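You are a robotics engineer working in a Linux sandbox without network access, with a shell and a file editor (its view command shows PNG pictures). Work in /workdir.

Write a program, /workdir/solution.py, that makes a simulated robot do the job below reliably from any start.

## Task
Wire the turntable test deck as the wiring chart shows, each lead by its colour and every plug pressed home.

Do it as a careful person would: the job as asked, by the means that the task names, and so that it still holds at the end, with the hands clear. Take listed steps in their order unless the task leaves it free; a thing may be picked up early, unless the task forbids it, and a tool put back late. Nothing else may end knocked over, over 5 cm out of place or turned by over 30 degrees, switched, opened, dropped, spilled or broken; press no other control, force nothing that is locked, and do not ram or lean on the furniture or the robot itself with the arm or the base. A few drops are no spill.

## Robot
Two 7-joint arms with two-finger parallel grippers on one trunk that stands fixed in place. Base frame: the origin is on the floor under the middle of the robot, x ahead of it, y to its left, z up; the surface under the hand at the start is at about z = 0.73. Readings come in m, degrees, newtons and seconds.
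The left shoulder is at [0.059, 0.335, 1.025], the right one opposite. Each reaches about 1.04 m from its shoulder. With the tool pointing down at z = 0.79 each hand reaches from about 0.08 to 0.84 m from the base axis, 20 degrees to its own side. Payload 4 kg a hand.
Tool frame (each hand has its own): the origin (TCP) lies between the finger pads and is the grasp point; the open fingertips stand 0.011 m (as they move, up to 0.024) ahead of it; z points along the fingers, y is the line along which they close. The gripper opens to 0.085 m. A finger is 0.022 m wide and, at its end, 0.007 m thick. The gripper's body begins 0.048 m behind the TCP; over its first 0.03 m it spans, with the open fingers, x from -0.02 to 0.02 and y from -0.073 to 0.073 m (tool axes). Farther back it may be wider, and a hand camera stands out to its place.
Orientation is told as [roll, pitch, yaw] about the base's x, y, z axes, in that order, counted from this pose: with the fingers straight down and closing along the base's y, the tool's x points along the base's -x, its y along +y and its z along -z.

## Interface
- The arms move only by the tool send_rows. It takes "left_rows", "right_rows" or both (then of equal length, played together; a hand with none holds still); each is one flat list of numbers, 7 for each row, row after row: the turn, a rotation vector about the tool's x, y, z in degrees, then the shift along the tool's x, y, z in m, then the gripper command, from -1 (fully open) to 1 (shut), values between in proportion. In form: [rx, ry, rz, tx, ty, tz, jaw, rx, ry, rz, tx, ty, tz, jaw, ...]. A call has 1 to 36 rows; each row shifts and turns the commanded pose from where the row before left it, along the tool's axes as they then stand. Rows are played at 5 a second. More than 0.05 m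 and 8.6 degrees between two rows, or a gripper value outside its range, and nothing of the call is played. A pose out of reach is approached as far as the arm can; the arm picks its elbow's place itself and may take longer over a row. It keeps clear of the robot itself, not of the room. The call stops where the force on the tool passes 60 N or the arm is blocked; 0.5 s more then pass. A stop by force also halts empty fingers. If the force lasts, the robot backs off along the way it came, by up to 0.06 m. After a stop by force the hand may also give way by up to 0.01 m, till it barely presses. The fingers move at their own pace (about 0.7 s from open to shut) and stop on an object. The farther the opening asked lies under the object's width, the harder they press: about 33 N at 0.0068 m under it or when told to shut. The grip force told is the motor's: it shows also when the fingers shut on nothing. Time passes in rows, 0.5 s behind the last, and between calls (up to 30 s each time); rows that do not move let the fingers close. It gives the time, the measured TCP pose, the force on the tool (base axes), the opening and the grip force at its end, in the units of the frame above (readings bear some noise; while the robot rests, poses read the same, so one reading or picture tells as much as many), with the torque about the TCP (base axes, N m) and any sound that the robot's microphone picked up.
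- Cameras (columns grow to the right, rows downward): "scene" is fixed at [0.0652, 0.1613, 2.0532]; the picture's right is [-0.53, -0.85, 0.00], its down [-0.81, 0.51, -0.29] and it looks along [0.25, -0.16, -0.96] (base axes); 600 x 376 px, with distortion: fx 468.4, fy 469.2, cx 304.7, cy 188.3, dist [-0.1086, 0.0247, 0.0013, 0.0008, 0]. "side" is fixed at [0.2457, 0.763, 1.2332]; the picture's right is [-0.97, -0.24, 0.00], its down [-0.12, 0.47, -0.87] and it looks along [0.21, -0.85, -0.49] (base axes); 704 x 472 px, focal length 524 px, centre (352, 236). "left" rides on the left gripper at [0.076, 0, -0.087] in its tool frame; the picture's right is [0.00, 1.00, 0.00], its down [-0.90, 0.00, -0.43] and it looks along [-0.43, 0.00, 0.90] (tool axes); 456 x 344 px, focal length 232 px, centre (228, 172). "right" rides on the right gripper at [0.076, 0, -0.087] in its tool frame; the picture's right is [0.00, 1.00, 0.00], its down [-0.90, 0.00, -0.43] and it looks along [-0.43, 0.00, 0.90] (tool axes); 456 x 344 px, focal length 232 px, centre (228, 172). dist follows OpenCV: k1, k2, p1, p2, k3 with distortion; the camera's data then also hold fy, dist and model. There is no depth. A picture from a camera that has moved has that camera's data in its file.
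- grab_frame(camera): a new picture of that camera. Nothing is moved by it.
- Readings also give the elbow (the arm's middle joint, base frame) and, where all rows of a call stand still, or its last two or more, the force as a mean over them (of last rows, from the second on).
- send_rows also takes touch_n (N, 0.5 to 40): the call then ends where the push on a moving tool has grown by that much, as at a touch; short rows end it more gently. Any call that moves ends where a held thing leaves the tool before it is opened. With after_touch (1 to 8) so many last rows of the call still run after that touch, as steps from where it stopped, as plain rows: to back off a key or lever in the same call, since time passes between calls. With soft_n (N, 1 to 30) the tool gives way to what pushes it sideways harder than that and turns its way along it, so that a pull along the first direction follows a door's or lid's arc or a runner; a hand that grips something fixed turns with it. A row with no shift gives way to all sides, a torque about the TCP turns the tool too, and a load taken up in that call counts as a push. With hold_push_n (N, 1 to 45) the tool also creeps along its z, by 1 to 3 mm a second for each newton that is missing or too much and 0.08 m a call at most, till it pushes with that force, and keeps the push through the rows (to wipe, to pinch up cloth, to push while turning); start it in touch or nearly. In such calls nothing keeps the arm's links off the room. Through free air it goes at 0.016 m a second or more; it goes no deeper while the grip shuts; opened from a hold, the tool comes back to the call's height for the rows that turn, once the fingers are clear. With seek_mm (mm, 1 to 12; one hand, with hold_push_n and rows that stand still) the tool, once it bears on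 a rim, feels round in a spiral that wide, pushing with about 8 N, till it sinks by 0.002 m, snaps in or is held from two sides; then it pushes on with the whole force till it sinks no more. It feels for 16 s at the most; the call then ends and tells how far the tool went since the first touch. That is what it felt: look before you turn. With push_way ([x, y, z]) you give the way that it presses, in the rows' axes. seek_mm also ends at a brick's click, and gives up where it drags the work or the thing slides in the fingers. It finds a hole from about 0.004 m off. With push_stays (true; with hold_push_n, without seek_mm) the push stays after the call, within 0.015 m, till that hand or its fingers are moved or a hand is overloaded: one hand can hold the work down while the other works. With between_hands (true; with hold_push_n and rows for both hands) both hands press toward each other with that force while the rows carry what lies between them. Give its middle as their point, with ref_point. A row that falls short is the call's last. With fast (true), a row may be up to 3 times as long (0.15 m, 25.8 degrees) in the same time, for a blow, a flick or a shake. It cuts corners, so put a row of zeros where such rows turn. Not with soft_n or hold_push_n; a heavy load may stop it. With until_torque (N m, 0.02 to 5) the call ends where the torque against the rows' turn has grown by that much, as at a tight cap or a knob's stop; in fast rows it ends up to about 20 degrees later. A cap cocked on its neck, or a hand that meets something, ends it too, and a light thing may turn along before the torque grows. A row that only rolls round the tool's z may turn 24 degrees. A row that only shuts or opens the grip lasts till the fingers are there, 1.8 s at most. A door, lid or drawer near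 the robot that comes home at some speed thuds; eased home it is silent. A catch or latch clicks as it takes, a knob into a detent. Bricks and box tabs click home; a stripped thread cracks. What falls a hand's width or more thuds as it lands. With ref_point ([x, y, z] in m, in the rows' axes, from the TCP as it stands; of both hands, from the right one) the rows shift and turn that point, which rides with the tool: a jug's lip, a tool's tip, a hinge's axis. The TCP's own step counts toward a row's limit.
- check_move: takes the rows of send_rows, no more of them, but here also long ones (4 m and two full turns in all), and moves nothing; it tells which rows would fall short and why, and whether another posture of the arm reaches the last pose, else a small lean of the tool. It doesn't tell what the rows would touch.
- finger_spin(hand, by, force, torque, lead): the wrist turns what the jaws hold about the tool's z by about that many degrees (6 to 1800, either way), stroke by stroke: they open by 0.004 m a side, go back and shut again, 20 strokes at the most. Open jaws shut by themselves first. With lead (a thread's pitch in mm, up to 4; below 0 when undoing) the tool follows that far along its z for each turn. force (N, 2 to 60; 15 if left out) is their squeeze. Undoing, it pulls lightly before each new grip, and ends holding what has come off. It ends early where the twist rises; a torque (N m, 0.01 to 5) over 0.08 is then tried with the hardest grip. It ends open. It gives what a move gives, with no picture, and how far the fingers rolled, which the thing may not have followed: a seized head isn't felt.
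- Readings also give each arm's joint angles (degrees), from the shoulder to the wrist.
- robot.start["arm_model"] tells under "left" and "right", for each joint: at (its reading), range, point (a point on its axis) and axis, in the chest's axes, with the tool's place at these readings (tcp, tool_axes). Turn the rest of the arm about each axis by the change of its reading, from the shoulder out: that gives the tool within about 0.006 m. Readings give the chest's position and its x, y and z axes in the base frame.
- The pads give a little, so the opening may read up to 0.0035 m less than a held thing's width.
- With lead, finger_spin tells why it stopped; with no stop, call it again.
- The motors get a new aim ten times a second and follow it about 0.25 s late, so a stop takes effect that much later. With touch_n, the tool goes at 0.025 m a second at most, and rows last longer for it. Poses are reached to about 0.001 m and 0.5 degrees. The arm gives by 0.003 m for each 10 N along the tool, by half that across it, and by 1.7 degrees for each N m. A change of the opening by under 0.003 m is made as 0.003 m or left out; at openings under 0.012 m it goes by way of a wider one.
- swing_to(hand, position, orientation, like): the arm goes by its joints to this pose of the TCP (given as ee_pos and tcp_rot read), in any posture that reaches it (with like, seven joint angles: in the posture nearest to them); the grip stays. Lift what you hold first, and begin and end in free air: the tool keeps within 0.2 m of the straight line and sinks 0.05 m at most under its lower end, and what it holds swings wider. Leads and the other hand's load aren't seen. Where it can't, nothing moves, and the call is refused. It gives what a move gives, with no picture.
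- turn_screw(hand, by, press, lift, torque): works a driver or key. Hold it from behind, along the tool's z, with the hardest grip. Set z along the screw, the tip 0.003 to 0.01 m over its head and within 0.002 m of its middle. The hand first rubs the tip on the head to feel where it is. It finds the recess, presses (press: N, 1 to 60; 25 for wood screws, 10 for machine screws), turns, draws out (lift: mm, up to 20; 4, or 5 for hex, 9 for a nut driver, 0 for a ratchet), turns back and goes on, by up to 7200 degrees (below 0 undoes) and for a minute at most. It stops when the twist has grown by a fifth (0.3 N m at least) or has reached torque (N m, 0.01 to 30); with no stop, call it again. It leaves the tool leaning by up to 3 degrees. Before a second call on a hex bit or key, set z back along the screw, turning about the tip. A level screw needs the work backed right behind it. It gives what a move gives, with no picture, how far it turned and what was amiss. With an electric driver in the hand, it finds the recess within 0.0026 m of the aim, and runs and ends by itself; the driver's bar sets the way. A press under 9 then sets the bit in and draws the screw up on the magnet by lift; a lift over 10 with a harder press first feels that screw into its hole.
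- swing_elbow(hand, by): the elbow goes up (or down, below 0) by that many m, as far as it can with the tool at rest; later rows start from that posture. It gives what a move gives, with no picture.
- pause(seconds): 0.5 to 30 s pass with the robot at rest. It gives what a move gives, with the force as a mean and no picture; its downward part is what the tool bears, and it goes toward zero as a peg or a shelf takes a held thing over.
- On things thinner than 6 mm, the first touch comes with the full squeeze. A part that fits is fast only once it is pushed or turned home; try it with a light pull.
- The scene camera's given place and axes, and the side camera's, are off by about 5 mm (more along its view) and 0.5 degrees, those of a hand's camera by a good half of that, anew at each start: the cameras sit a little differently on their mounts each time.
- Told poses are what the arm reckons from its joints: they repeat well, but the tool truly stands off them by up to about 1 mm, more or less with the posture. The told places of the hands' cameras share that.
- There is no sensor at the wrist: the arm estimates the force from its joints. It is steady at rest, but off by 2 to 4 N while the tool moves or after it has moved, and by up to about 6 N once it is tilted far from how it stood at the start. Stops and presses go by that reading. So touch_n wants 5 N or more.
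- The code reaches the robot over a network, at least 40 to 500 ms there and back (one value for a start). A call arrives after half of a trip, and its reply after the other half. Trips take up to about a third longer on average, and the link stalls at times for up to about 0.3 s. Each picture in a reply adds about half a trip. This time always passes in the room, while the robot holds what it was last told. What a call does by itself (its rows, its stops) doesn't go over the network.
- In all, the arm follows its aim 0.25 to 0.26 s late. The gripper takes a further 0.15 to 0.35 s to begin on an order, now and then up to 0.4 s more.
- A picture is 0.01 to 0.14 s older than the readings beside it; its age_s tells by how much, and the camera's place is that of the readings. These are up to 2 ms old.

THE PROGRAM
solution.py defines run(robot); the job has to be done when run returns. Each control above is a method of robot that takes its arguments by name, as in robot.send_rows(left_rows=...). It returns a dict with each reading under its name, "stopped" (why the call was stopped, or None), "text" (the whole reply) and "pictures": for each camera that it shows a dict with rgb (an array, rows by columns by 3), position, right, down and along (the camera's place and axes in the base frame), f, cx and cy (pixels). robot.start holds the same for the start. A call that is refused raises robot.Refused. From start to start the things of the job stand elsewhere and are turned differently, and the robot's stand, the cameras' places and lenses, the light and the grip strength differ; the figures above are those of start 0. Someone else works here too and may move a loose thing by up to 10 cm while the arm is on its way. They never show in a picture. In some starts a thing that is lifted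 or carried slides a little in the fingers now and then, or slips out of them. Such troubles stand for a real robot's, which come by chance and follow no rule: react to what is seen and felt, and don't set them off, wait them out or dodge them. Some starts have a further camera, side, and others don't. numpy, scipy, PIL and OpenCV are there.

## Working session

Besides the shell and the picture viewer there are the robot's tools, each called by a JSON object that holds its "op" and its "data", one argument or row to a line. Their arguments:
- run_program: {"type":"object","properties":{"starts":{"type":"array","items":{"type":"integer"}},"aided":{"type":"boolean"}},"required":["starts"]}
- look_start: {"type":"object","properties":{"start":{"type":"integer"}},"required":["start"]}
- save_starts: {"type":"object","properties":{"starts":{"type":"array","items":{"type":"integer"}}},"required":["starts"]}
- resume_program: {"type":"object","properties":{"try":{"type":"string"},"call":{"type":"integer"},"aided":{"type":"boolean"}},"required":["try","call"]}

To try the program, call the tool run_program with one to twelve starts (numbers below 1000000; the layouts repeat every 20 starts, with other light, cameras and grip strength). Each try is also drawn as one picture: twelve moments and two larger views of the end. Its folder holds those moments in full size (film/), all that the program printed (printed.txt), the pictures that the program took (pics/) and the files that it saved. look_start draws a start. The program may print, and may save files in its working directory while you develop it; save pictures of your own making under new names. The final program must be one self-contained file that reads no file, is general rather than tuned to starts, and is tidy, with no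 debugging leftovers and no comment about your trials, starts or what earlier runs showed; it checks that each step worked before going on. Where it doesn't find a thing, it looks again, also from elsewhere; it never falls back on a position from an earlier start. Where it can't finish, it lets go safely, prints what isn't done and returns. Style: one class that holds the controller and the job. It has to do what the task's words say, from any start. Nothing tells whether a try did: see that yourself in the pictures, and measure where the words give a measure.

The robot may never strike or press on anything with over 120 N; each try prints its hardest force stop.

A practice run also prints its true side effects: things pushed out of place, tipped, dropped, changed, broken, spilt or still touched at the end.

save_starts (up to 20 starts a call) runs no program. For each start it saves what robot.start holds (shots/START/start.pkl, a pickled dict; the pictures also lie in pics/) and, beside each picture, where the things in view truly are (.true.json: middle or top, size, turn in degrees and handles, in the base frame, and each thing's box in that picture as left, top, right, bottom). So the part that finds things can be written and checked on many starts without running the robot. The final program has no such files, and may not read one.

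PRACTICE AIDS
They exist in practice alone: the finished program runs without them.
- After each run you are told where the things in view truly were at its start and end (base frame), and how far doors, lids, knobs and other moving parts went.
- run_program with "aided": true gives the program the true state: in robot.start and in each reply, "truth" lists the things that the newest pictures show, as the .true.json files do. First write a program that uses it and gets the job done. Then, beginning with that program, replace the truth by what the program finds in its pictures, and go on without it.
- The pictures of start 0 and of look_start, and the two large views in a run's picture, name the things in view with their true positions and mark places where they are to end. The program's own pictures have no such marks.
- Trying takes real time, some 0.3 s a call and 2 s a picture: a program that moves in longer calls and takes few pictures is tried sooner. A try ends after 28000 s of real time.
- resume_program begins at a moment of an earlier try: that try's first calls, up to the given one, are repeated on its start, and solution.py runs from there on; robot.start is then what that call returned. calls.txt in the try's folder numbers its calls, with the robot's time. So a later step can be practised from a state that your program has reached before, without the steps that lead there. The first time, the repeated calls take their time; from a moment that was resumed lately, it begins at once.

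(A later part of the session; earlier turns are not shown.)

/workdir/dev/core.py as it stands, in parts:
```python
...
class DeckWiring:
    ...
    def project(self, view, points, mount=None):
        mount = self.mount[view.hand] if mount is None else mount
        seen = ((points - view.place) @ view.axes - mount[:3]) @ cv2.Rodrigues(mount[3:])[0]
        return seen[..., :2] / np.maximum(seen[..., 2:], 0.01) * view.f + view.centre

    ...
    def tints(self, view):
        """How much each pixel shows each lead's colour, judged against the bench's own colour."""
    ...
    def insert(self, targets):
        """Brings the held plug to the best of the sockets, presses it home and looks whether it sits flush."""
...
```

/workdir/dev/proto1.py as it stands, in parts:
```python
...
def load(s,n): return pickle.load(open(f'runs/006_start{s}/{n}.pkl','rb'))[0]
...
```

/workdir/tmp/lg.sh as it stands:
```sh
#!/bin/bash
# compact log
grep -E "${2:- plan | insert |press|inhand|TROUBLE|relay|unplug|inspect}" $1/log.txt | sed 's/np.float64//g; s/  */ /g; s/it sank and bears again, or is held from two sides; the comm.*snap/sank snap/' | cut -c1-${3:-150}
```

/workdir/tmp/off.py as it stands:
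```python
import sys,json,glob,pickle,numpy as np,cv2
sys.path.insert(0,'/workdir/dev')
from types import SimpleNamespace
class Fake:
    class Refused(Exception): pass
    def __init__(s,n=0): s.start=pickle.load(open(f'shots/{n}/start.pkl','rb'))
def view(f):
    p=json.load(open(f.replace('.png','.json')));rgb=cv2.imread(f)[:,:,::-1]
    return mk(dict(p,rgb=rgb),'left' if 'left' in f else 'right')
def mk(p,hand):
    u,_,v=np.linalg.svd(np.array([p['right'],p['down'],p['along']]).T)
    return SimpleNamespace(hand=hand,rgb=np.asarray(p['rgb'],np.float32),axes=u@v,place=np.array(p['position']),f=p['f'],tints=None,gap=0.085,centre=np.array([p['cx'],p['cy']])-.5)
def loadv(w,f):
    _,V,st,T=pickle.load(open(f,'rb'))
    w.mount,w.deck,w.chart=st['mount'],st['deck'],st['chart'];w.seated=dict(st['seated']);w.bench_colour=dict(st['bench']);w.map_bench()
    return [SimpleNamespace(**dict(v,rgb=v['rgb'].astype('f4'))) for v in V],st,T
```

```bash
cd /workdir && for s in 6 7 8 9 10 15; do echo == $s; tmp/lg.sh runs/018_start$s 'pinch|stands' 60 | awk '{printf "%s %s %s %s %s| ", $3,$4,$5,$8,$10}'; echo; done
```

```text
== 6
pinch OUT 0.05 0 1| pinch COM 0.05 0 2| pinch IN 0.09 0 1| pinch L 0.28 0 2| pinch NO 0.19 0 0| pinch A 0.19 0 1| pinch B 0.71 0 1| pinch B 0.26 0 3| pinch N 0.1 0 2| stands OUT 1.48  | stands COM 1.49  | stands IN 1.54  | stands L 1.71  | stands NO 1.58  | stands A 1.23  | stands B 1.4  | stands N 1.54  | 
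== 7
pinch OUT 0.03 0 0| pinch OUT 0.12 0 2| pinch COM 0.05 0 0| pinch IN 0.01 0 1| pinch NO 0.42 0 1| pinch A 1.05 0 0| pinch A 0.22 0 0| pinch N 0.2 0 3| pinch B 0.15 0 1| stands OUT 1.31  | stands COM 1.37  | stands IN 1.28  | stands NO 1.42  | stands A 1.51  | stands N 1.3  | stands B 1.31  | pinch L 0.09 0 2| stands OUT 1.27  | stands COM 1.37  | stands IN 1.28  | stands NO 1.37  | stands A 1.56  | stands N 1.28  | stands B 1.4  | stands L 1.57  | 
== 8
pinch OUT 0.1 0 0| pinch COM 0.05 0 0| pinch IN 0.16 0 1| pinch L 0.37 0 1| pinch NO 0.44 0 0| pinch A 0.13 0 0| pinch B 0.24 0 0| pinch N 0.47 0 1| stands OUT 1.59  | stands COM 1.21  | stands IN 1.49  | stands L 1.4  | stands NO 1.22  | stands A 1.11  | stands B 0.41  | stands N 1.33  | pinch N 1.91 0 0| pinch B 0.23 0 1| stands OUT 1.54  | stands COM 1.42  | stands IN 1.4  | stands L 1.33  | stands NO 1.32  | stands A 1.53  | stands N 1.23  | stands B 1.36  | 
== 9
pinch OUT 0.19 0 0| pinch COM 0.04 0 1| pinch IN 0.26 0 3| pinch L 0.06 0 2| pinch A 0.38 0 0| pinch NO 0.72 0 0| pinch NO 0.39 0 2| pinch B 0.2 0 1| pinch N 0.08 0 1| stands OUT 1.24  | stands COM 1.47  | stands IN 1.33  | stands L 1.43  | stands A 1.28  | stands NO 1.25  | stands B 1.2  | stands N 1.33  | 
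== 10
pinch OUT 0.03 0 0| pinch COM 0.02 0 0| pinch IN 0.17 0 0| pinch L 0.07 0 0| pinch NO 0.02 0 2| pinch A 0.07 0 0| pinch B 0.09 0 3| pinch N 0.16 0 0| stands OUT 1.49  | stands COM 1.38  | stands IN 1.24  | stands L 1.19  | stands NO 1.51  | stands A 1.27  | stands B 1.37  | stands N 1.65  | 
== 15
pinch OUT 0.09 0 0| pinch COM 0.09 0 0| pinch IN 0.08 0 2| pinch L 0.14 0 1| pinch NO 0.24 0 3| pinch A 0.2 0 1| pinch B 0.22 0 0| pinch N 0.03 0 0| stands OUT 1.5  | stands COM 1.55  | stands IN 1.46  | stands L 1.52  | stands NO 1.61  | stands A 9.0  | stands B 1.29  | stands N 1.45  | 
```

```bash
cd /workdir && tmp/lg.sh runs/018_start8 ' plan | insert |press|push|pinch|TROUBLE|relay|unplug|short|outof|heard|retrace|swing' 330 | tail -42
```

```text
[1232 1087] press N snap [ 0.4 -0.9 0.7] -10.0 0.0016 it sank and bears again, or is held fro
[1238 1091] outofreach ['right hand out of reach, approached as far as the arm can: row 1 (row 1: joint 4, 6 at its end (1 is at the shoulder); short by 0.008 m and 0.0 degrees)']
[1240 1093] outofreach ['right hand out of reach, approached as far as the arm can: row 1 (row 1: joint 4, 6 at its end (1 is at the shoulder); short by 0.008 m and 0.0 degrees)']
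[1240 1093] pinch N 0.47 true z 0 tilt 1
[1244 1095] outofreach ['right hand out of reach, approached as far as the arm can: row 1 (row 1: joint 4, 6 at its end (1 is at the shoulder); short by 0.012 m and 0.0 degrees)']
[1245 1095] outofreach ['right hand out of reach, approached as far as the arm can: row 1 (row 1: joint 4, 6 at its end (1 is at the shoulder); short by 0.03 m and 0.0 degrees)']
[1245 1096] swing right 0.615
[1253 1109] heard pop
[1260 1116] TROUBLE the deck could not be looked at
[1260 1116] TROUBLE the deck could not be looked at
[1260 1116] TROUBLE the deck could not be looked at
[1304 1139] swing left 0.1
[1322 1150] swing right 0.094
[1356 1170] unplug blue ['N']
[1375 1183] heard pop
[1375 1186] insert right N 120 60 51.8 
[1408 1243] heard snap
[1408 1243] press N snap [ 0.3 0.4 -0.1] -5.3 0.004 it sank and bears again, or is held fro
[1412 1245] outofreach ['right hand out of reach, approached as far as the arm can: row 3 (row 3: joint 4 at its end (1 is at the shoulder); short by 0.007 m and 0.0 degrees)']
[1415 1247] outofreach ['right hand out of reach, approached as far as the arm can: row 1 (row 1: joint 4 at its end (1 is at the shoulder); short by 0.008 m and 0.0 degrees)']
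[1417 1249] outofreach ['right hand out of reach, approached as far as the arm can: row 1 (row 1: joint 4 at its end (1 is at the shoulder); short by 0.008 m and 0.0 degrees)']
[1417 1249] pinch N 1.91 true z 0 tilt 0
[1420 1250] outofreach ['right hand out of reach, approached as far as the arm can: row 1 (row 1: joint 4 at its end (1 is at the shoulder); short by 0.009 m and 1.0 degrees)']
[1420 1250] short [ 0.37798308 0.0202892 0.81072227 -51.80038169 60. ] [ 3.7 -0.4 9.3] 0.05778551302494406 [-13.8, 102.0, -86.9, 144.9, 152.1, 78.3, 107.8] s: [-13.8, 102.0, -86.9, 144.9, 152.1, 78.3, 107.8] right_elbow: [0.4579, -0.44, 0.9441] right hand out of reach, approached as far as the arm can: row 1 (row 1: joint 4 at i
[1420 1250] TROUBLE blue the right hand fell short
[1422 1251] outofreach ['right hand out of reach, approached as far as the arm can: row 1 (row 1: joint 4 at its end (1 is at the shoulder); short by 0.012 m and 0.0 degrees)']
[1431 1256] swing right 0.285
[1465 1275] swing right 0.081
[1490 1290] swing left 0.114
[1496 1293] plan blue B None left 39 0.028 0 1.58
[1510 1302] insert left B None 0 38.7 0.0
[1529 1326] heard snap
[1529 1326] press B snap [ 0. -0.5 0.5] -2.2 0.0012 it sank and bears again, or is held from
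[1539 1333] pinch B 0.23 true z 0 tilt 1
[1547 1336] swing left 0.102
[1562 1344] outofreach ['right hand out of reach, approached as far as the arm can: row 2 (row 2: joint 4 at its end (1 is at the shoulder); short by 0.009 m and 0.0 degrees)']
[1562 1344] short [ 0.37798308 0.0202892 0.81072227 -51.80038169 60. ] [ -8.6 -16.4 84.7] 0.004757524952594738 [-15.1, 68.4, -87.0, 145.1, 135.7, 60.6, 87.7] s: [-15.1, 68.4, -87.0, 145.1, 135.7, 60.6, 87.7] right_elbow: [0.4319, -0.443, 1.1851] right hand out of reach, approached as far as the arm can: row 2 (row 2: joint 4 at 
[1562 1344] TROUBLE blue the right hand fell short
[1570 1348] swing right 0.272
[1575 1350] TROUBLE the deck could not be looked at
[1575 1350] TROUBLE the deck could not be looked at
[1575 1351] TROUBLE the deck could not be looked at
```

```bash
cd /workdir && tmp/lg.sh runs/018_start8 ' plan | insert |TROUBLE|relay|unplug|short |pop|retrace|swing' 200 | head -42; echo; tmp/lg.sh runs/018_start7 ' plan | insert |press|push|TROUBLE|relay|unplug|short |pop|retrace|hover|inhand' 260 | head -60
```

```text
[39 33] swing left 0.125
[83 70] swing right 0.105
[103 83] swing left 0.108
[125 104] swing right 0.076
[150 121] swing left 0.072
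[154 125] plan red OUT 120 left 52 0.028 30 3.6
[168 136] insert left OUT 120 30 52.2 
[214 211] swing left 0.416
[236 225] swing left 0.11
[258 247] swing right 0.082
[284 265] swing left 0.078
[288 268] plan red COM None left 58 0.028 0 1.81
[302 278] insert left COM None -15 58.1 0.0
[350 339] swing left 0.091
[368 351] swing left 0.098
[407 384] swing right 0.103
[413 392] plan black IN -170 right 45 0.028 -45 5.06
[431 406] insert right IN -170 -45 44.9 
[487 482] swing right 0.095
[506 495] swing left 0.093
[528 513] swing right 0.074
[555 532] swing left 0.12
[562 537] plan black L None right 52 0.028 -30 1.12
[580 551] insert right L None -30 52.2 0.0
[605 592] outofreach ['right hand out of reach, approached as far as the arm can: row 2 (row 2: the arm would meet the other arm; short by 0.011 m and 0.0 degrees)']
[607 593] outofreach ['right hand out of reach, approached as far as the arm can: row 1 (row 1: the arm would meet the other arm; short by 0.014 m and 0.0 degrees)']
[610 596] outofreach ['right hand out of reach, approached as far as the arm can: row 1 (row 1: the arm would meet the other arm; short by 0.013 m and 0.0 degrees)']
[613 598] outofreach ['right hand out of reach, approached as far as the arm can: row 1 (row 1: the arm would meet the other arm; short by 0.01 m and 0.0 degrees)']
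[620 602] swing right 0.288
[638 615] swing left 0.08
[658 631] swing right 0.096
[685 651] swing left 0.079
[690 657] relay yellow left 60
[757 709] swing right 0.097
[798 731] swing left 0.099
[803 738] plan yellow NO 150 left 45 0.028 60 6.32
[820 747] insert left NO 150 60 45.0 
[860 792] outofreach ['left hand out of reach, approached as far as the arm can: row 3 (row 3: joint 6 at its end (1 is at the shoulder); short by 0.012 m and 0.0 degrees)']
[862 794] outofreach ['left hand out of reach, approached as far as the arm can: row 1 (row 1: joint 6 at its end (1 is at the shoulder); short by 0.012 m and 0.0 degrees)']
[864 795] outofreach ['left hand out of reach, approached as far as the arm can: row 1 (row 1: joint 6 at its end (1 is at the shoulder); short by 0.007 m and 0.0 degrees)']
[867 797] outofreach ['left hand out of reach, approached as far as the arm can: row 1 (row 1: joint 6 at its end (1 is at the shoulder); short by 0.012 m and 0.0 degrees)']
[871 799] outofreach ['left hand out of reach, approached as far as the arm can: row 3 (row 3: joint 6 at its end (1 is at the shoulder); short by 0.04 m and 0.0 degrees)']

[120 105] plan red OUT 60 left 58 0.028 0 2.68
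[126 110] hover [-0.3 0.6 -0. 0. 0.2] 0.93 err [-0.2 -0.3 0.8] yaw -1 tilt 90
[131 114] insert left OUT 60 0 58.1 
[157 161] inhand err [-0.9 1.7 -4. ] yaw 0 tilt 0
[167 179] press OUT snap [ 0.3 0.5 -0.1] -6.5 0.0014 it sank and bears again, or is held from
[237 239] unplug red ['OUT']
[254 255] heard pop
[254 259] insert left OUT -170 240 58.2 
[286 319] inhand err [-0.9 0.7 1. ] yaw -1 tilt 1
[290 327] press OUT snap [-0.1 0.5 0.8] -4.9 0.0046 it sank and bears again, or is held from
[362 385] plan red COM None right 52 0.028 0 1.54
[368 389] hover [-0.2 0.5 0. 0. 0.6] 0.94 err [-0.2 -0.7 0.2] yaw -0 tilt 85
[373 393] insert right COM None 0 51.9 0.0
[382 409] inhand err [-3.1 0.7 3. ] yaw -1 tilt 1
[391 424] press COM snap [-0.2 -0.2 -0. ] -4.9 0.0051 it sank and bears again, or is held fro
[452 478] plan black IN 130 right 52 0.028 15 4.2
[460 483] hover [-0.1 -0.4 -0. 0. 0.4] 0.83 err [-0.2 -0.6 0.6] yaw -1 tilt 87
[465 487] TROUBLE black the socket is out of reach
[526 548] plan black IN 130 right 39 0.028 60 6.59
[534 554] hover [ 0.5 -1.1 -0. -0. -0.7] 0.82 err [-0. -0.8 0.7] yaw -1 tilt 90
[539 561] insert right IN 130 60 39.0 
[565 610] outofreach ['right hand out of reach, approached as far as the arm can: row 4 (row 4: joint 3, 7 at its end (1 is at the shoulder); short by 0.011 m and 1.0 degrees)']
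[565 610] short [ 0.48517991 0.09248316 0.83754503 -39.02428478 60. ] [-160.3 153.8 136.5] 0.23410422472019 [-112.9, -32.1, -175.5, 80.9, -0.1, 43.9, 175.7] _joint angles: [-112.9, -32.1, -175.5, 80.9, -0.1, 43.9, 175.7] right_elbow: [0.131, -0.1169, 1.381] ri
[565 610] TROUBLE black the right hand fell short
[565 610] retrace
[629 688] plan black L -120 right 45 0.028 -195 6.35
[637 692] hover [-1.2 0.6 -0. -0. -6.5] 0.81 err [-0. 0.9 -2.5] yaw 2 tilt 61
[642 696] insert right L -120 -195 45.1 
[670 738] inhand err [-2. 1.6 -2. ] yaw -1 tilt 31
[679 752] press L None [ 9.9 -2.8 -0.5] -9.0 -0.0003 it sank and bears again, or is held fro
[691 771] press L None [10.2 -2.7 -2.1] -8.7 -0.0019 it sank and bears again, or is held fro
[695 777] TROUBLE black the plug did not go home in L
[771 846] plan black IN 60 left 52 0.028 0 4.37
[780 850] hover [-0.1 0.4 0.1 -0.2 -1. ] 0.83 err [-0.4 -0.5 -1.4] yaw 0 tilt 90
[789 857] insert left IN 60 0 52.3 
[817 895] inhand err [ 1. -1.3 0. ] yaw -38 tilt 2
[821 903] press IN snap [ 3.2 0.2 -2.2] -6.9 0.0003 it sank and bears again, or is held from
[828 909] push IN None [ -0.5 -0. -24. ] 
[896 950] plan black L None left 52 0.028 255 1.26
[905 955] hover [ 0.3 -0.1 0. 0.1 0. ] 0.41 err [ 0.4 -0.9 -0.1] yaw 0 tilt 90
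[905 955] TROUBLE black the plug no longer lies where it was seen
[971 995] plan black L None left 45 0.028 255 1.75
[981 1001] hover [ 0.4 -0.2 0. 0. -0.7] 0.5 err [ 0.4 -1. 0.3] yaw -0 tilt 90
[981 1001] TROUBLE black the plug no longer lies where it was seen
[1050 1043] plan black L None left 58 0.028 255 1.69
[1059 1048] hover [ 0.5 0.3 0. 0. -0.2] 0.63 err [ 0.6 -0.6 0.2] yaw 0 tilt 90
[1064 1052] TROUBLE black the socket is out of reach
[1142 1111] plan yellow NO 150 right 52 0.028 -270 6.37
[1150 1116] hover [ 0. 0.6 0. 0. -0.1] 0.93 err [0.4 0. 0.3] yaw -0 tilt 90
[1155 1119] insert right NO 150 -270 52.1 
[1188 1170] inhand err [-4.1 0.7 -1. ] yaw 0 tilt 1
[1197 1183] press NO snap [ 0.2 1.7 -0.3] -9.2 0.0048 it sank and bears again, or is held fro
[1263 1225] plan yellow A None right 52 0.018 -45 3.31
[1269 1229] hover [-1.1 -1.6 -0. 0. 1.9] 0.86 err [ 0.7 -1.2 -1.4] yaw 27 tilt 96
[1274 1238] insert right A None -45 52.2 0.0
[1283 1257] inhand err [0.3 2.6 4. ] yaw 0 tilt 3
[1289 1270] press A snap [-0.8 1. 2.9] -8.0 0.0052 it sank and bears again, or is held fro
[1306 1292] heard pop
[1306 1293] insert right A None -75 52.1 -0.03
[1315 1308] inhand err [ 0.3 -0.4 -1. ] yaw 0 tilt 0
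```

```bash
cd /workdir && for s in 6 9 10 15; do echo == $s; tmp/lg.sh runs/018_start$s 'TROUBLE|relay|unplug|short \[|pop|retrace|push|higher' 250 | grep -v 'looked at'; tail -1 runs/018_start$s/log.txt | cut -c1-30; done; echo; grep -h outofreach runs/018_*/log.txt | sed 's/.*(row [0-9]*: //; s/ (1 is at the shoulder)//; s/;.*//' | sort | uniq -c; grep -h inhand runs/018_*/log.txt | sed 's/.*err//' | tr '\n' '|' | cut -c1-2500
```

```text
== 6
[256 248] relay red left 75
[356 334] relay red left 75
[971 909] push A snap [-0.7 0.7 0.5] : the force on the tool changed by as mu
[971 909] higher A
[979 915] push A None [ 1.3 -0.4 -1.6] the force on the tool changed by as muc
[1112 1043] heard pop
[1272 1210] stands N 1.54
== 9
[809 787] higher NO
[817 793] push NO None [ -0.1 0.2 -24. ] 
[836 807] heard pop
[1118 1047] stands N 1.33
== 10
[181 212] push OUT snap [ 0. 0. -24.] 
[181 212] higher OUT
[190 220] push OUT None [ 0.3 0.2 -24. ] 
[284 318] higher COM
[291 325] push COM None [ -0.3 -0. -24. ] 
[466 501] relay black left 75
[573 609] higher L
[580 616] push L None [ -0.1 0.1 -24. ] 
[648 672] relay yellow left 75
[781 786] higher NO
[788 791] push NO None [ 0.2 0.1 -24. ] 
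[875 859] higher A
[882 865] push A None [ -0.3 0.2 -24. ] 
[1091 1051] push N snap [ 0.8 0.7 -1.6] : the force on the tool changed by as mu
[1091 1051] higher N
[1098 1057] push N None [ -0.3 -0.1 -24. ] 
[1122 1072] stands N 1.65
== 15
[178 180] higher OUT
[187 188] push OUT None [ 0.4 0.1 -24. ] 
[306 314] higher COM
[314 324] push COM None [ -0.2 -0.1 -24. ] 
[453 489] push IN snap [ 0. 0. -24.] 
[453 489] higher IN
[463 498] push IN None [ -0.1 0.1 -24. ] 
[838 806] short [ 0.3907746 -0.17440996 0.80374154 32.01337209 52.80223638] [ 6.2 1.5 -2.4] 0.007276347751060064 [18.0, 63.4, -46.8, 77.3, 12.9, 45.9, 75.9] p_rot: [0.2, -0.2, -76.3] right_wrist_force: [-1.1, -2.2, 0.0] right_torque: [0.28, -0.33, -0
[838 806] TROUBLE yellow the left hand fell short
[1177 1080] stands N 1.45

      3 joint 3, 6 at its end
      1 joint 3, 7 at its end
      6 joint 4 at its end
      6 joint 4, 6 at its end
     10 joint 6 at its end
      7 the arm would meet the other arm
 [ 0.2 -0.5  2. ] yaw 0 tilt 0| [-2.3 -0.5  1. ] yaw 29 tilt 4| [ 0.3 -1.5 -1. ] yaw 0 tilt 0| [ 0.3 -0.3 -1. ] yaw -1 tilt 0| [2.6 1.5 1. ] yaw 1 tilt 1| [ 0.8 -0.3  1. ] yaw 0 tilt 2| [-2.   0.7  1. ] yaw -1 tilt 2| [ 1.2 -1.3 -1. ] yaw 2 tilt 1| [-2.4 -0.5  0. ] yaw -1 tilt 1| [-3.1 -2.6 -1. ] yaw -3 tilt 1| [ 2.1 -0.5  0. ] yaw 0 tilt 0| [-2.9  1.8  2. ] yaw 0 tilt 1| [-0.8  0.4  1. ] yaw 0 tilt 0| [-3.3 -2.2  0. ] yaw -1 tilt 0| [-1.   0.8 -2. ] yaw 0 tilt 0| [-1.6  2.8  1. ] yaw 1 tilt 1| [-1.2 -1.2  0. ] yaw 0 tilt 0| [-0.4 -2.2  0. ] yaw 0 tilt 0| [-3.3 -2.2 -2. ] yaw 0 tilt 0| [ 1.7  0.7 -2. ] yaw 1 tilt 1| [-3.3  1.8  0. ] yaw 0 tilt 1| [ 2.1 -2.3  0. ] yaw -1 tilt 2| [-3.1  2.7  1. ] yaw 0 tilt 1| [0.9 0.7 1. ] yaw 0 tilt 0| [-1.3 -0.3  1. ] yaw 0 tilt 0| [-0.9  1.7 -4. ] yaw 0 tilt 0| [-0.9  0.7  1.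 ] yaw -1 tilt 1| [-3.1  0.7  3. ] yaw -1 tilt 1| [-2.   1.6 -2. ] yaw -1 tilt 31| [ 1.  -1.3  0. ] yaw -38 tilt 2| [-4.1  0.7 -1. ] yaw 0 tilt 1| [0.3 2.6 4. ] yaw 0 tilt 3| [ 0.3 -0.4 -1. ] yaw 0 tilt 0| [ 2.  -0.4  1. ] yaw 0 tilt 0| [-1.9  0.6  1. ] yaw 1 tilt 1| [3.  0.6 1. ] yaw -1 tilt 1| [-0.   0.2  2. ] yaw 0 tilt 5| [-2.5 -0.8 -3. ] yaw -3 tilt 4| [-1.9 -0.8 -3. ] yaw 0 tilt 3| [-2.9  1.4  2. ] yaw -25 tilt 1| [-1.6  0.2 -2. ] yaw 0 tilt 3| [-0.4 -0.6  1. ] yaw 0 tilt 2| [-2.2  1.4  3. ] yaw 0 tilt 1| [-1.   1.4  4. ] yaw 0 tilt 1| [ 0.   0.4 -1. ] yaw 0 tilt 1| [-2.2 -1.6  4. ] yaw 0 tilt 1| [-0.6 -3.1  2. ] yaw 0 tilt 1| [-4.9 -1.1 -1. ] yaw 1 tilt 2| [-1.7  1.9  0. ] yaw 0 tilt 1| [0.3 0.8 0. ] yaw 1 tilt 0| [-0.5  1.8 -1. ] yaw 0 tilt 1| [ 2.1 -2.1 -2. ] yaw 0 tilt 1| [0.1 0.9 0. ] yaw -1 tilt 0| [-3.6  0.8 -0. ] yaw -1 tilt 0| [-2.7  0.8 -1. ] yaw -1 tilt 1|
```

```bash
cd /workdir && ls runs/018_start7 | tr '\n' ' '; head -c 1200 runs/018_start7/calls.txt; cat tmp/seat.py; cat tmp/sim.py | head -80
```

```text
calls.txt film film.png log.txt pics printed.txt solution.py v001_survey.pkl v002_close.pkl v003_close.pkl v004_hover.pkl v005_over.pkl v006_seat.pkl v007_survey.pkl v008_close.pkl v009_over.pkl v010_seat.pkl v011_survey.pkl v012_close.pkl v013_hover.pkl v014_over.pkl v015_seat.pkl v016_survey.pkl v017_close.pkl v018_close.pkl v019_hover.pkl v020_survey.pkl v021_close.pkl v022_close.pkl v023_hover.pkl v024_survey.pkl v025_close.pkl v026_close.pkl v027_hover.pkl v028_over.pkl v029_survey.pkl v030_close.pkl v031_close.pkl v032_hover.pkl v033_over.pkl v034_seat.pkl v035_survey.pkl v036_close.pkl v037_hover.pkl v038_survey.pkl v039_close.pkl v040_hover.pkl v041_survey.pkl v042_close.pkl v043_hover.pkl v044_survey.pkl v045_close.pkl v046_close.pkl v047_hover.pkl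 v048_over.pkl v049_seat.pkl v050_survey.pkl v051_close.pkl v052_hover.pkl v053_over.pkl v054_seat.pkl v055_over.pkl v056_seat.pkl v057_survey.pkl v058_close.pkl v059_close.pkl v060_hover.pkl v061_over.pkl v062_seat.pkl v063_survey.pkl v064_close.pkl v065_hover.pkl v066_over.pkl v067_seat.pkl v071_deck.pkl v072_survey.pkl v073_close.pkl v074_hover.pkl v075_over.pkl v076_seat.pkl v080_deck.pkl 1 1.4 s send_rows
2 1.5 s grab_frame
3 2.8 s send_rows
4 2.9 s grab_frame
5 5.5 s check_move
6 9.3 s send_rows
7 9.6 s check_move
8 12.2 s send_rows
9 12.3 s grab_frame
10 12.5 s check_move
11 15.7 s send_rows
12 15.8 s grab_frame
13 16.1 s check_move
14 19.3 s send_rows
15 19.4 s grab_frame
16 19.6 s check_move
17 24.4 s send_rows
18 24.5 s grab_frame
19 25.8 s send_rows
20 25.9 s check_move
21 30.3 s send_rows
22 35.5 s swing_to
23 36.5 s send_rows
24 36.6 s check_move
25 41.4 s send_rows
26 41.5 s grab_frame
27 41.7 s check_move
28 44.9 s send_rows
29 45.0 s grab_frame
30 45.1 s check_move
31 48.4 s send_rows
32 48.5 s grab_frame
33 48.6 s check_move
34 53.5 s send_rows
35 53.6 s grab_frame
36 54.8 s check_move
37 56.4 s send_rows
38 56.6 s grab_frame
39 57.6 s check_move
40 59.2 s send_rows
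41 59.3 s grab_frame
42 60.3 s check_move
43 64.9 s send_rows
44 69.4 s swing_to
45 70.4 s send_rows
46 70.5 s check_move
47 73.9 s send_rows
48 74.0 s grab_frame
49 74.2 s check_move
50 76.0 s send_rows
51 76.1 s grab_frame
52 76.3 s check_move
53 80.0 s send_rows
54 82.0 s swing_to
55 83.0 s send_rows
56 83.1 s check_move
57 86.6 s send_rows
58 86.7 s grab_frame
59 86.8 s check_move
60 88.import sys; sys.path.insert(0,'tmp')
from off import *
import core
w=core.DeckWiring(Fake()); w.note=lambda *a:print(*a); w.error_seat=lambda n:''
rows=[]
for f in sys.argv[2:]:
    V,st,T=loadv(w,f); name=st['colour']; w.pinches_cord(V,name)
    ims=[]
    for v in V:
        u,r=w.project(v,w.socket(name)+[0,0,0.008])
        M=np.array([[4,0,170-4*u],[0,4,150-4*r]],float)
        im=cv2.warpAffine(v.rgb,M,(340,300),flags=cv2.INTER_CUBIC).clip(0,255).astype('u1')
        ring=w.socket(name)+[0,0,.002]+0.011*np.array([(np.cos(a),np.sin(a),0) for a in np.radians(range(0,360,20))])
        for p in w.project(v,ring): cv2.circle(im,tuple(np.rint(M@[*p,1]).astype(int)),1,(0,255,0),-1)
        ims.append(im[::-1,::-1])
    rows.append(np.hstack(ims))
cv2.imwrite(sys.argv[1],np.vstack(rows)[...,::-1])
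from off import *
from core import *
import time,os
np.set_printoptions(suppress=True,precision=3,linewidth=200)
DeckWiring.note=lambda s,*a: None
def world(s):
    w=DeckWiring(Fake(s))
    T={}
    for f in glob.glob(f'shots/{s}/pics/*.true.json'):
        for t in json.load(open(f))['things']: T[t['name'],tuple(t['centre'])]=t
    T=list(T.values());g=lambda n:[t for t in T if t['name']==n]
    for n,o in (('scrap tray',(.03,-.525)),('display lens',(.13,.44)),('circuit board',(.13,.575)),('backing plate',(-.055,.545))):
        if g(n): w.deck=np.array([*(np.array(g(n)[0]['centre'][:2])+o),0])
    assert w.deck is not None,[t['name'] for t in T]
    t=g('wiring chart')[0];yaw=np.radians(t['yaw']+90)
    w.chart=np.array([t['centre'][0]-0.0965*np.cos(yaw),t['centre'][1]-0.0965*np.sin(yaw),yaw])
    w.wiring={'red':('OUT','COM'),'yellow':('A','NO'),'blue':('N','B'),'black':('L','IN')}
    L=w.cells-w.deck[:2]
    w.things=((abs(L[...,0]+.03)<.1)&(abs(L[...,1]-.525)<.08))|((abs(L[...,0]+.13)<.035)&(abs(L[...,1]+.44)<.015))|((abs(L[...,0]+.13)<.05)&(abs(L[...,1]+.575)<.09))
    if os.path.exists(f'runs/006_start{s}'):
        T=list({(t['name'],tuple(t['centre'])):t for t in T+sum([pickle.load(open(f'runs/006_start{s}/{h}_survey.pkl','rb'))[2] for h in SIDES],[])}.values())
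    for c in COLOURS:
        w.lying[c]=[]
        for t in g(c+' plug'):
            p=np.array([*t['centre'],0,t['yaw']+90.]);p[:3]-=.005*w.pointing(p);w.lying[c].append(p)
        m=np.zeros(MAP_SHAPE,'f4');P=(np.array(g(c+' lead')[0]['corners'] if g(c+' lead') else [[0,0]]*2)[:,:2]-MAP_CORNER)/MAP_CELL
        cv2.polylines(m,[np.rint(P[:,::-1]).astype('i4')],False,1,1)
        for p in w.lying[c]:
            Q=(np.array([p[:2]+k*w.pointing(p)[:2] for k in(-.012,.012)])-MAP_CORNER)/MAP_CELL
            cv2.polylines(m,[np.rint(Q[:,::-1]).astype('i4')],False,1,5)
        w.cords[c]=m
    return w
def D(r): return f"{r.target.name}{'' if r.target.way is None else '@%d'%r.target.way} {r.grip.hand[0]}{r.grip.hold.slant} y{r.yaw} {r.cost:.1f}"
if __name__=='__main__':
  rng=np.random.default_rng(0)
  for s in map(int,sys.argv[1:]):
    w=world(s);cols=list(w.wiring);out=[];t0=time.time()
    while cols:
        c=sorted(cols,key=['red','black','yellow','blue'].index)[0];cols.remove(c);plugs=w.lying[c]
        if not plugs: out.append(c+' unseen');continue
        tg=w.workable_landings(c,plugs[0][:3]);G=[g for p in plugs for g in w.grips(p,SLANTS)]
        r=w.plan_route(G,tg,150)
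        w.lying[c]=[];w.cords[c]*=0
        if not r:
            out.append(f'{c} NONE(g{len(G)},t{len(tg)})')
            for n in w.wiring[c]: w.seated[n]=None
            continue
        w.seated[r.target.name]=None
        a=np.radians(r.target.way+rng.normal()*6)
        p=np.array([*(w.socket(r.target.name)[:2]+.21*np.array([np.cos(a),np.sin(a)])),.7365,0,r.target.way+180+rng.normal()*20])
        r2=w.plan_route(w.grips(p,SLANTS),[w.target(r.target.other,w.socket(r.target.name))],150)
        w.seated[r.target.other]=None
        out.append(D(r)+' > '+(D(r2) if r2 else 'NONE'))
    print(s,' | '.join(out),round(time.time()-t0),flush=True)
```

```bash
cd /workdir && cat tmp/off.py; grep -n "pinch" runs/018_start{6,7,8,9}/log.txt | awk '$5>0.45'; ls runs/018_start6/*seat* runs/018_start8/*seat* runs/018_start9/*seat* | tr '\n' ' '
```

```text
import sys,json,glob,pickle,numpy as np,cv2
sys.path.insert(0,'/workdir/dev')
from types import SimpleNamespace
class Fake:
    class Refused(Exception): pass
    def __init__(s,n=0): s.start=pickle.load(open(f'shots/{n}/start.pkl','rb'))
def view(f):
    p=json.load(open(f.replace('.png','.json')));rgb=cv2.imread(f)[:,:,::-1]
    return mk(dict(p,rgb=rgb),'left' if 'left' in f else 'right')
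def mk(p,hand):
    u,_,v=np.linalg.svd(np.array([p['right'],p['down'],p['along']]).T)
    return SimpleNamespace(hand=hand,rgb=np.asarray(p['rgb'],np.float32),axes=u@v,place=np.array(p['position']),f=p['f'],tints=None,gap=0.085,centre=np.array([p['cx'],p['cy']])-.5)
def loadv(w,f):
    _,V,st,T=pickle.load(open(f,'rb'))
    w.mount,w.deck,w.chart=st['mount'],st['deck'],st['chart'];w.seated=dict(st['seated']);w.bench_colour=dict(st['bench']);w.map_bench()
    return [SimpleNamespace(**dict(v,rgb=v['rgb'].astype('f4'))) for v in V],st,T
runs/018_start6/log.txt:122:[1101 1027] pinch B 0.71 true z 0 tilt 1
runs/018_start7/log.txt:173:[1295 1278] pinch A 1.05 true z 0 tilt 0
runs/018_start8/log.txt:146:[1240 1093] pinch N 0.47 true z 0 tilt 1
runs/018_start8/log.txt:176:[1417 1249] pinch N 1.91 true z 0 tilt 0
runs/018_start9/log.txt:102:[825 799] pinch NO 0.72 true z 0 tilt 0
runs/018_start6/v006_seat.pkl runs/018_start6/v017_seat.pkl runs/018_start6/v023_seat.pkl runs/018_start6/v028_seat.pkl runs/018_start6/v034_seat.pkl runs/018_start6/v039_seat.pkl runs/018_start6/v045_seat.pkl runs/018_start6/v047_seat.pkl runs/018_start6/v052_seat.pkl runs/018_start8/v006_seat.pkl runs/018_start8/v011_seat.pkl runs/018_start8/v017_seat.pkl runs/018_start8/v022_seat.pkl runs/018_start8/v032_seat.pkl runs/018_start8/v037_seat.pkl runs/018_start8/v043_seat.pkl runs/018_start8/v048_seat.pkl runs/018_start8/v056_seat.pkl runs/018_start8/v061_seat.pkl runs/018_start9/v006_seat.pkl runs/018_start9/v011_seat.pkl runs/018_start9/v017_seat.pkl runs/018_start9/v022_seat.pkl runs/018_start9/v028_seat.pkl runs/018_start9/v033_seat.pkl runs/018_start9/v035_seat.pkl runs/018_start9/v041_seat.pkl runs/018_start9/v046_seat.pkl 
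```

```bash
cd /workdir && python tmp/seat.py tmp/a.png runs/018_start6/v045_seat.pkl runs/018_start7/v054_seat.pkl runs/018_start9/v033_seat.pkl runs/018_start8/v056_seat.pkl; ls runs/01[1-7]*/*seat* 2>/dev/null | tr '\n' ' '
```

```text
pinch B 0.71 
pinch A 1.05 
pinch NO 0.72 
pinch N 1.91 
runs/016_start2/v002_seat.pkl runs/016_start2/v004_seat.pkl runs/017_start3/v002_seat.pkl runs/017_start3/v004_seat.pkl 
```

View /workdir/tmp/a.png

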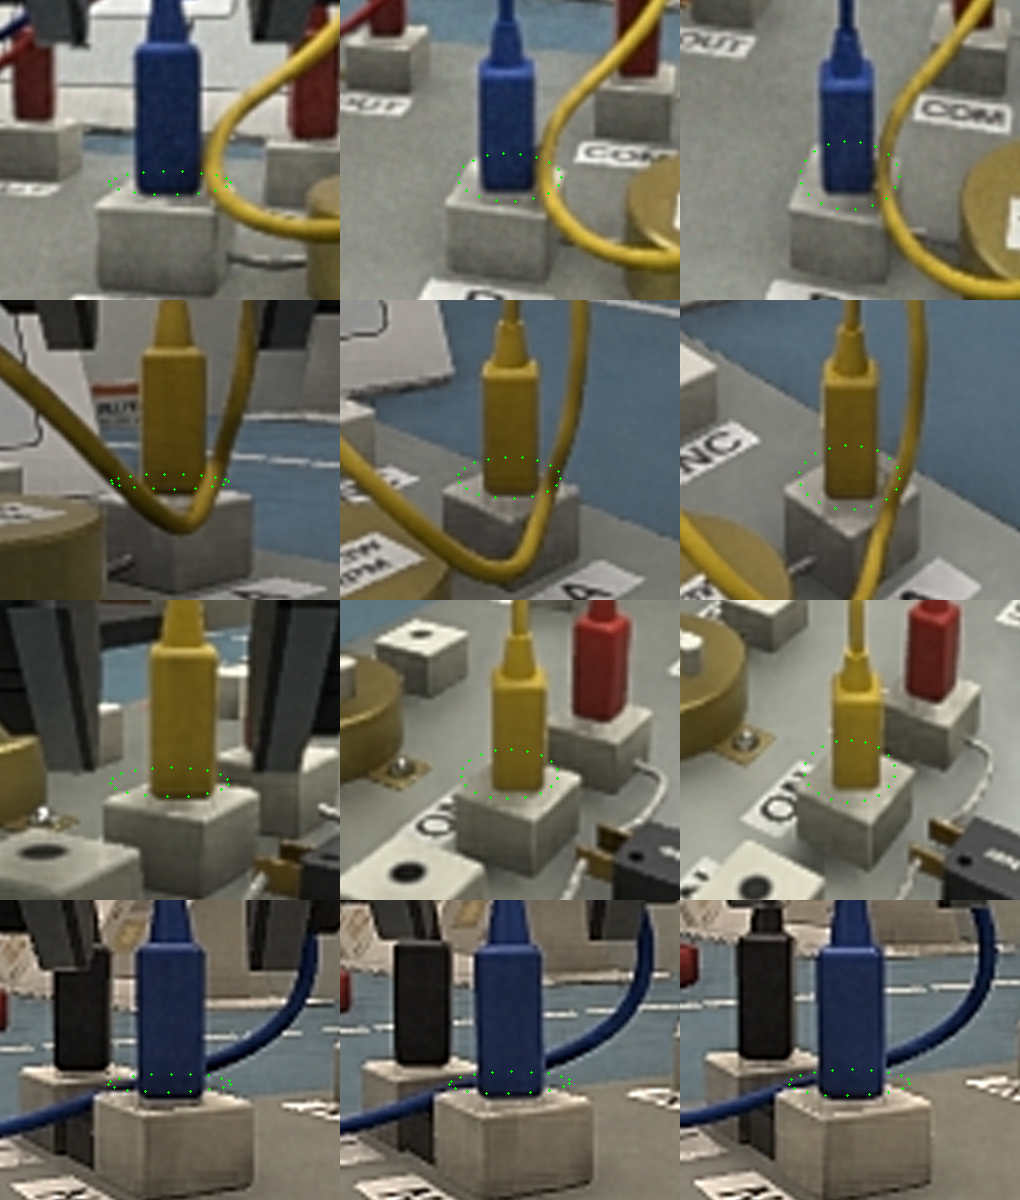

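```bash
cd /workdir && python tmp/seat.py tmp/a.png runs/016_start2/v002_seat.pkl runs/016_start2/v004_seat.pkl runs/017_start3/v002_seat.pkl runs/017_start3/v004_seat.pkl
```

```text
pinch COM 1.26 
pinch COM 0.06 
pinch IN 1.19 
pinch IN 0.97 
```

View /workdir/tmp/a.png

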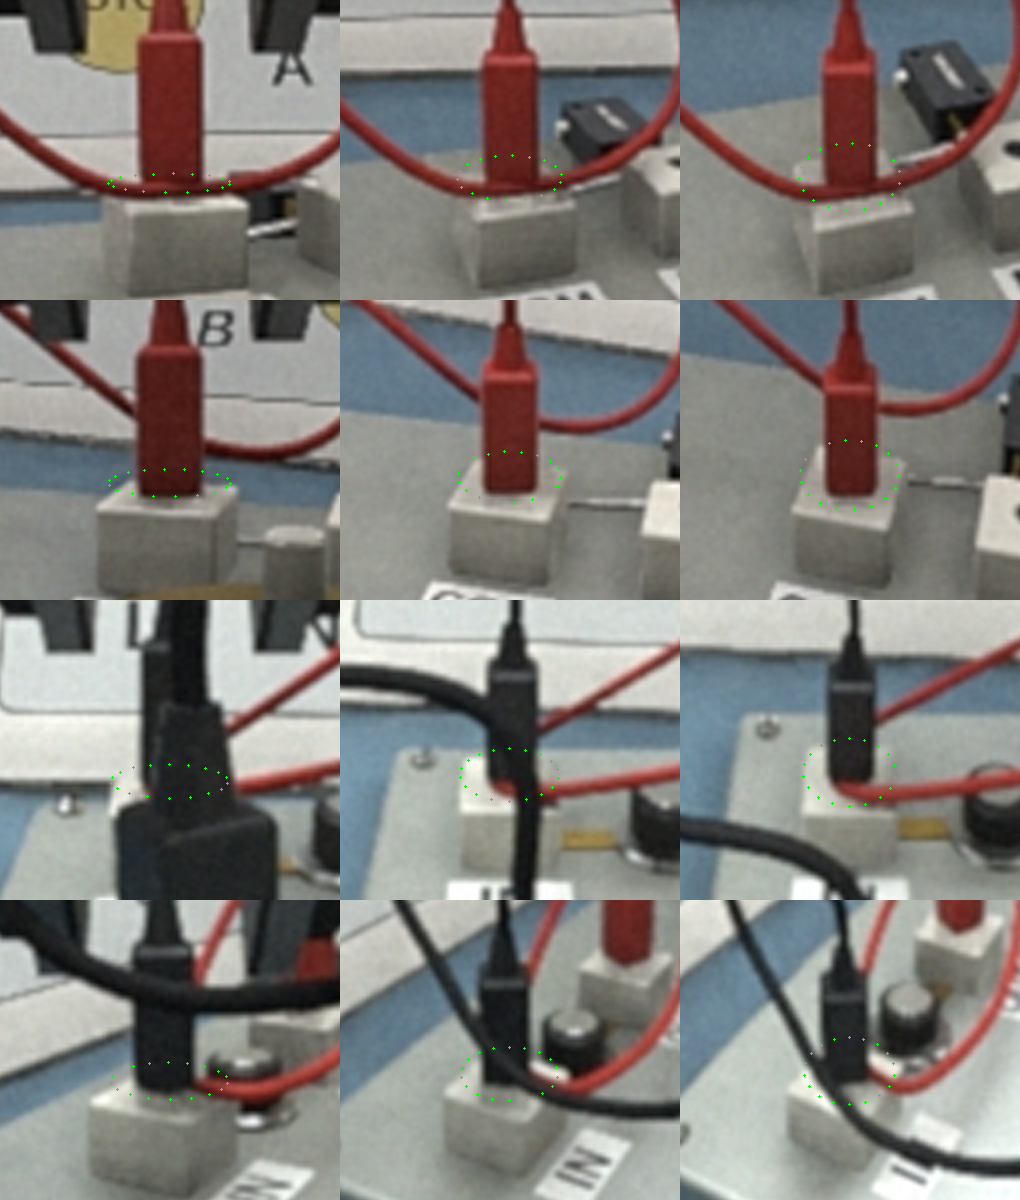

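```bash
cd /workdir && cat > tmp/hv.py <<'E'
import sys; sys.path.insert(0,'tmp')
from off import *
import core
w=core.DeckWiring(Fake()); w.note=lambda *a:print(*a)
rows=[]
for f in sys.argv[2:]:
    V,st,T=loadv(w,f); c=st['colour']
    ims=[]
    P=[t for t in T if t['name']==c+' plug']
    t=min(P,key=lambda t:np.linalg.norm(w.project(V[0],np.array(t['centre']))-[228,150])+1000*(t['centre'][2]>0.76))
    for v in V:
        u,r=w.project(v,np.array(t['centre']))
        M=np.array([[3,0,125-3*u],[0,3,125-3*r]],float)
        for I in (v.rgb,np.dstack([w.tints(v)[c]*255]*3)):
            ims.append(cv2.warpAffine(I,M,(250,250),flags=cv2.INTER_CUBIC).clip(0,255).astype('u1')[::-1,::-1])
    ims=ims[:4] if len(ims)>2 else ims+[0*ims[0]]*2
    rows.append(np.hstack(ims)); print(f,t['centre'],t['tilt'],t['yaw'])
cv2.imwrite(sys.argv[1],np.vstack(rows)[...,::-1])
E
python tmp/hv.py tmp/a.png runs/018_start7/v026_close.pkl runs/018_start7/v027_hover.pkl runs/018_start7/v036_close.pkl runs/018_start7/v037_hover.pkl; grep inspect runs/018_start7/log.txt | sed -n 8,16p | cut -c1-170; python -c "
import json,glob
f=glob.glob('shots/0/pics/*scene.true.json')[0]
for t in json.load(open(f))['things']: print(t['name'],[k for k in t if k not in('name','centre','size','box')],end='; ')"
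```

```text
runs/018_start7/v026_close.pkl [0.337, -0.249, 0.736] 89 151.0
runs/018_start7/v027_hover.pkl [0.289, -0.216, 0.74] 61 -179.0
runs/018_start7/v036_close.pkl [0.594, 0.262, 0.736] 90 -21.0
runs/018_start7/v037_hover.pkl [0.594, 0.262, 0.736] 90 -21.0
[516 539] inspect black [  0.3037  -0.2193   0.7367  -0.1108 328.0703] [0.71, 0.55] err [-0.6  0.3  0.7] yaw 0 tilt 90
[624 682] inspect black [  0.2904  -0.2207   0.7373  -2.1959 279.081 ] [0.77, 0.69] err [ 0.6  0.2 -2.5] yaw 8 tilt 61
[624 682] inspect black [  0.3352  -0.2529   0.737   -0.0458 239.8184] [0.75, 0.63] err [0.7 0.4 1. ] yaw -1 tilt 89
[758 836] inspect black [  0.2978   0.0282   0.7366   1.0379 309.1745] [0.76, 0.62] err [-0.4 -0.9 -1.5] yaw 1 tilt 90
[758 837] inspect black [ 0.2929 -0.0327  0.7357  0.0103 99.9572] [0.77, 0.63] err [-0.3 -0.6 -0.3] yaw 1 tilt 90
[886 945] inspect black [  0.5923   0.2565   0.7358  -0.1139 249.3894] [0.72, 0.58] err [ 0.  -0.8 -0.2] yaw 0 tilt 90
[961 990] inspect black [  0.5922   0.2566   0.7362  -1.0987 249.5094] [0.71, 0.59] err [-0.  -0.7  0.3] yaw 1 tilt 90
[1040 1038] inspect black [  0.5923   0.2564   0.7361  -0.523  249.4384] [0.72, 0.59] err [ 0.  -0.9  0.2] yaw 0 tilt 90
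[1130 1103] inspect yellow [  0.295    0.0895   0.7363   0.0489 336.9671] [0.86, 0.64] err [ 0.4 -0.6  0.3] yaw -0 tilt 90
black lead ['corners', 'top_z']; black plug ['yaw', 'tilt', 'foot_top_z']; black plug ['yaw', 'tilt', 'foot_top_z']; red lead ['corners', 'top_z']; red plug ['yaw', 'tilt', 'foot_top_z']; red plug ['yaw', 'tilt', 'foot_top_z']; yellow lead ['corners', 'top_z']; yellow plug ['yaw', 'tilt', 'foot_top_z']; yellow plug ['yaw', 'tilt', 'foot_top_z']; blue lead ['corners', 'top_z']; blue plug ['yaw', 'tilt', 'foot_top_z']; blue plug ['yaw', 'tilt', 'foot_top_z']; wiring chart ['yaw', 'tilt', 'foot_top_z']; display lens ['yaw', 'tilt', 'foot_top_z']; scrap tray ['yaw', 'tilt', 'foot_top_z']; 
```

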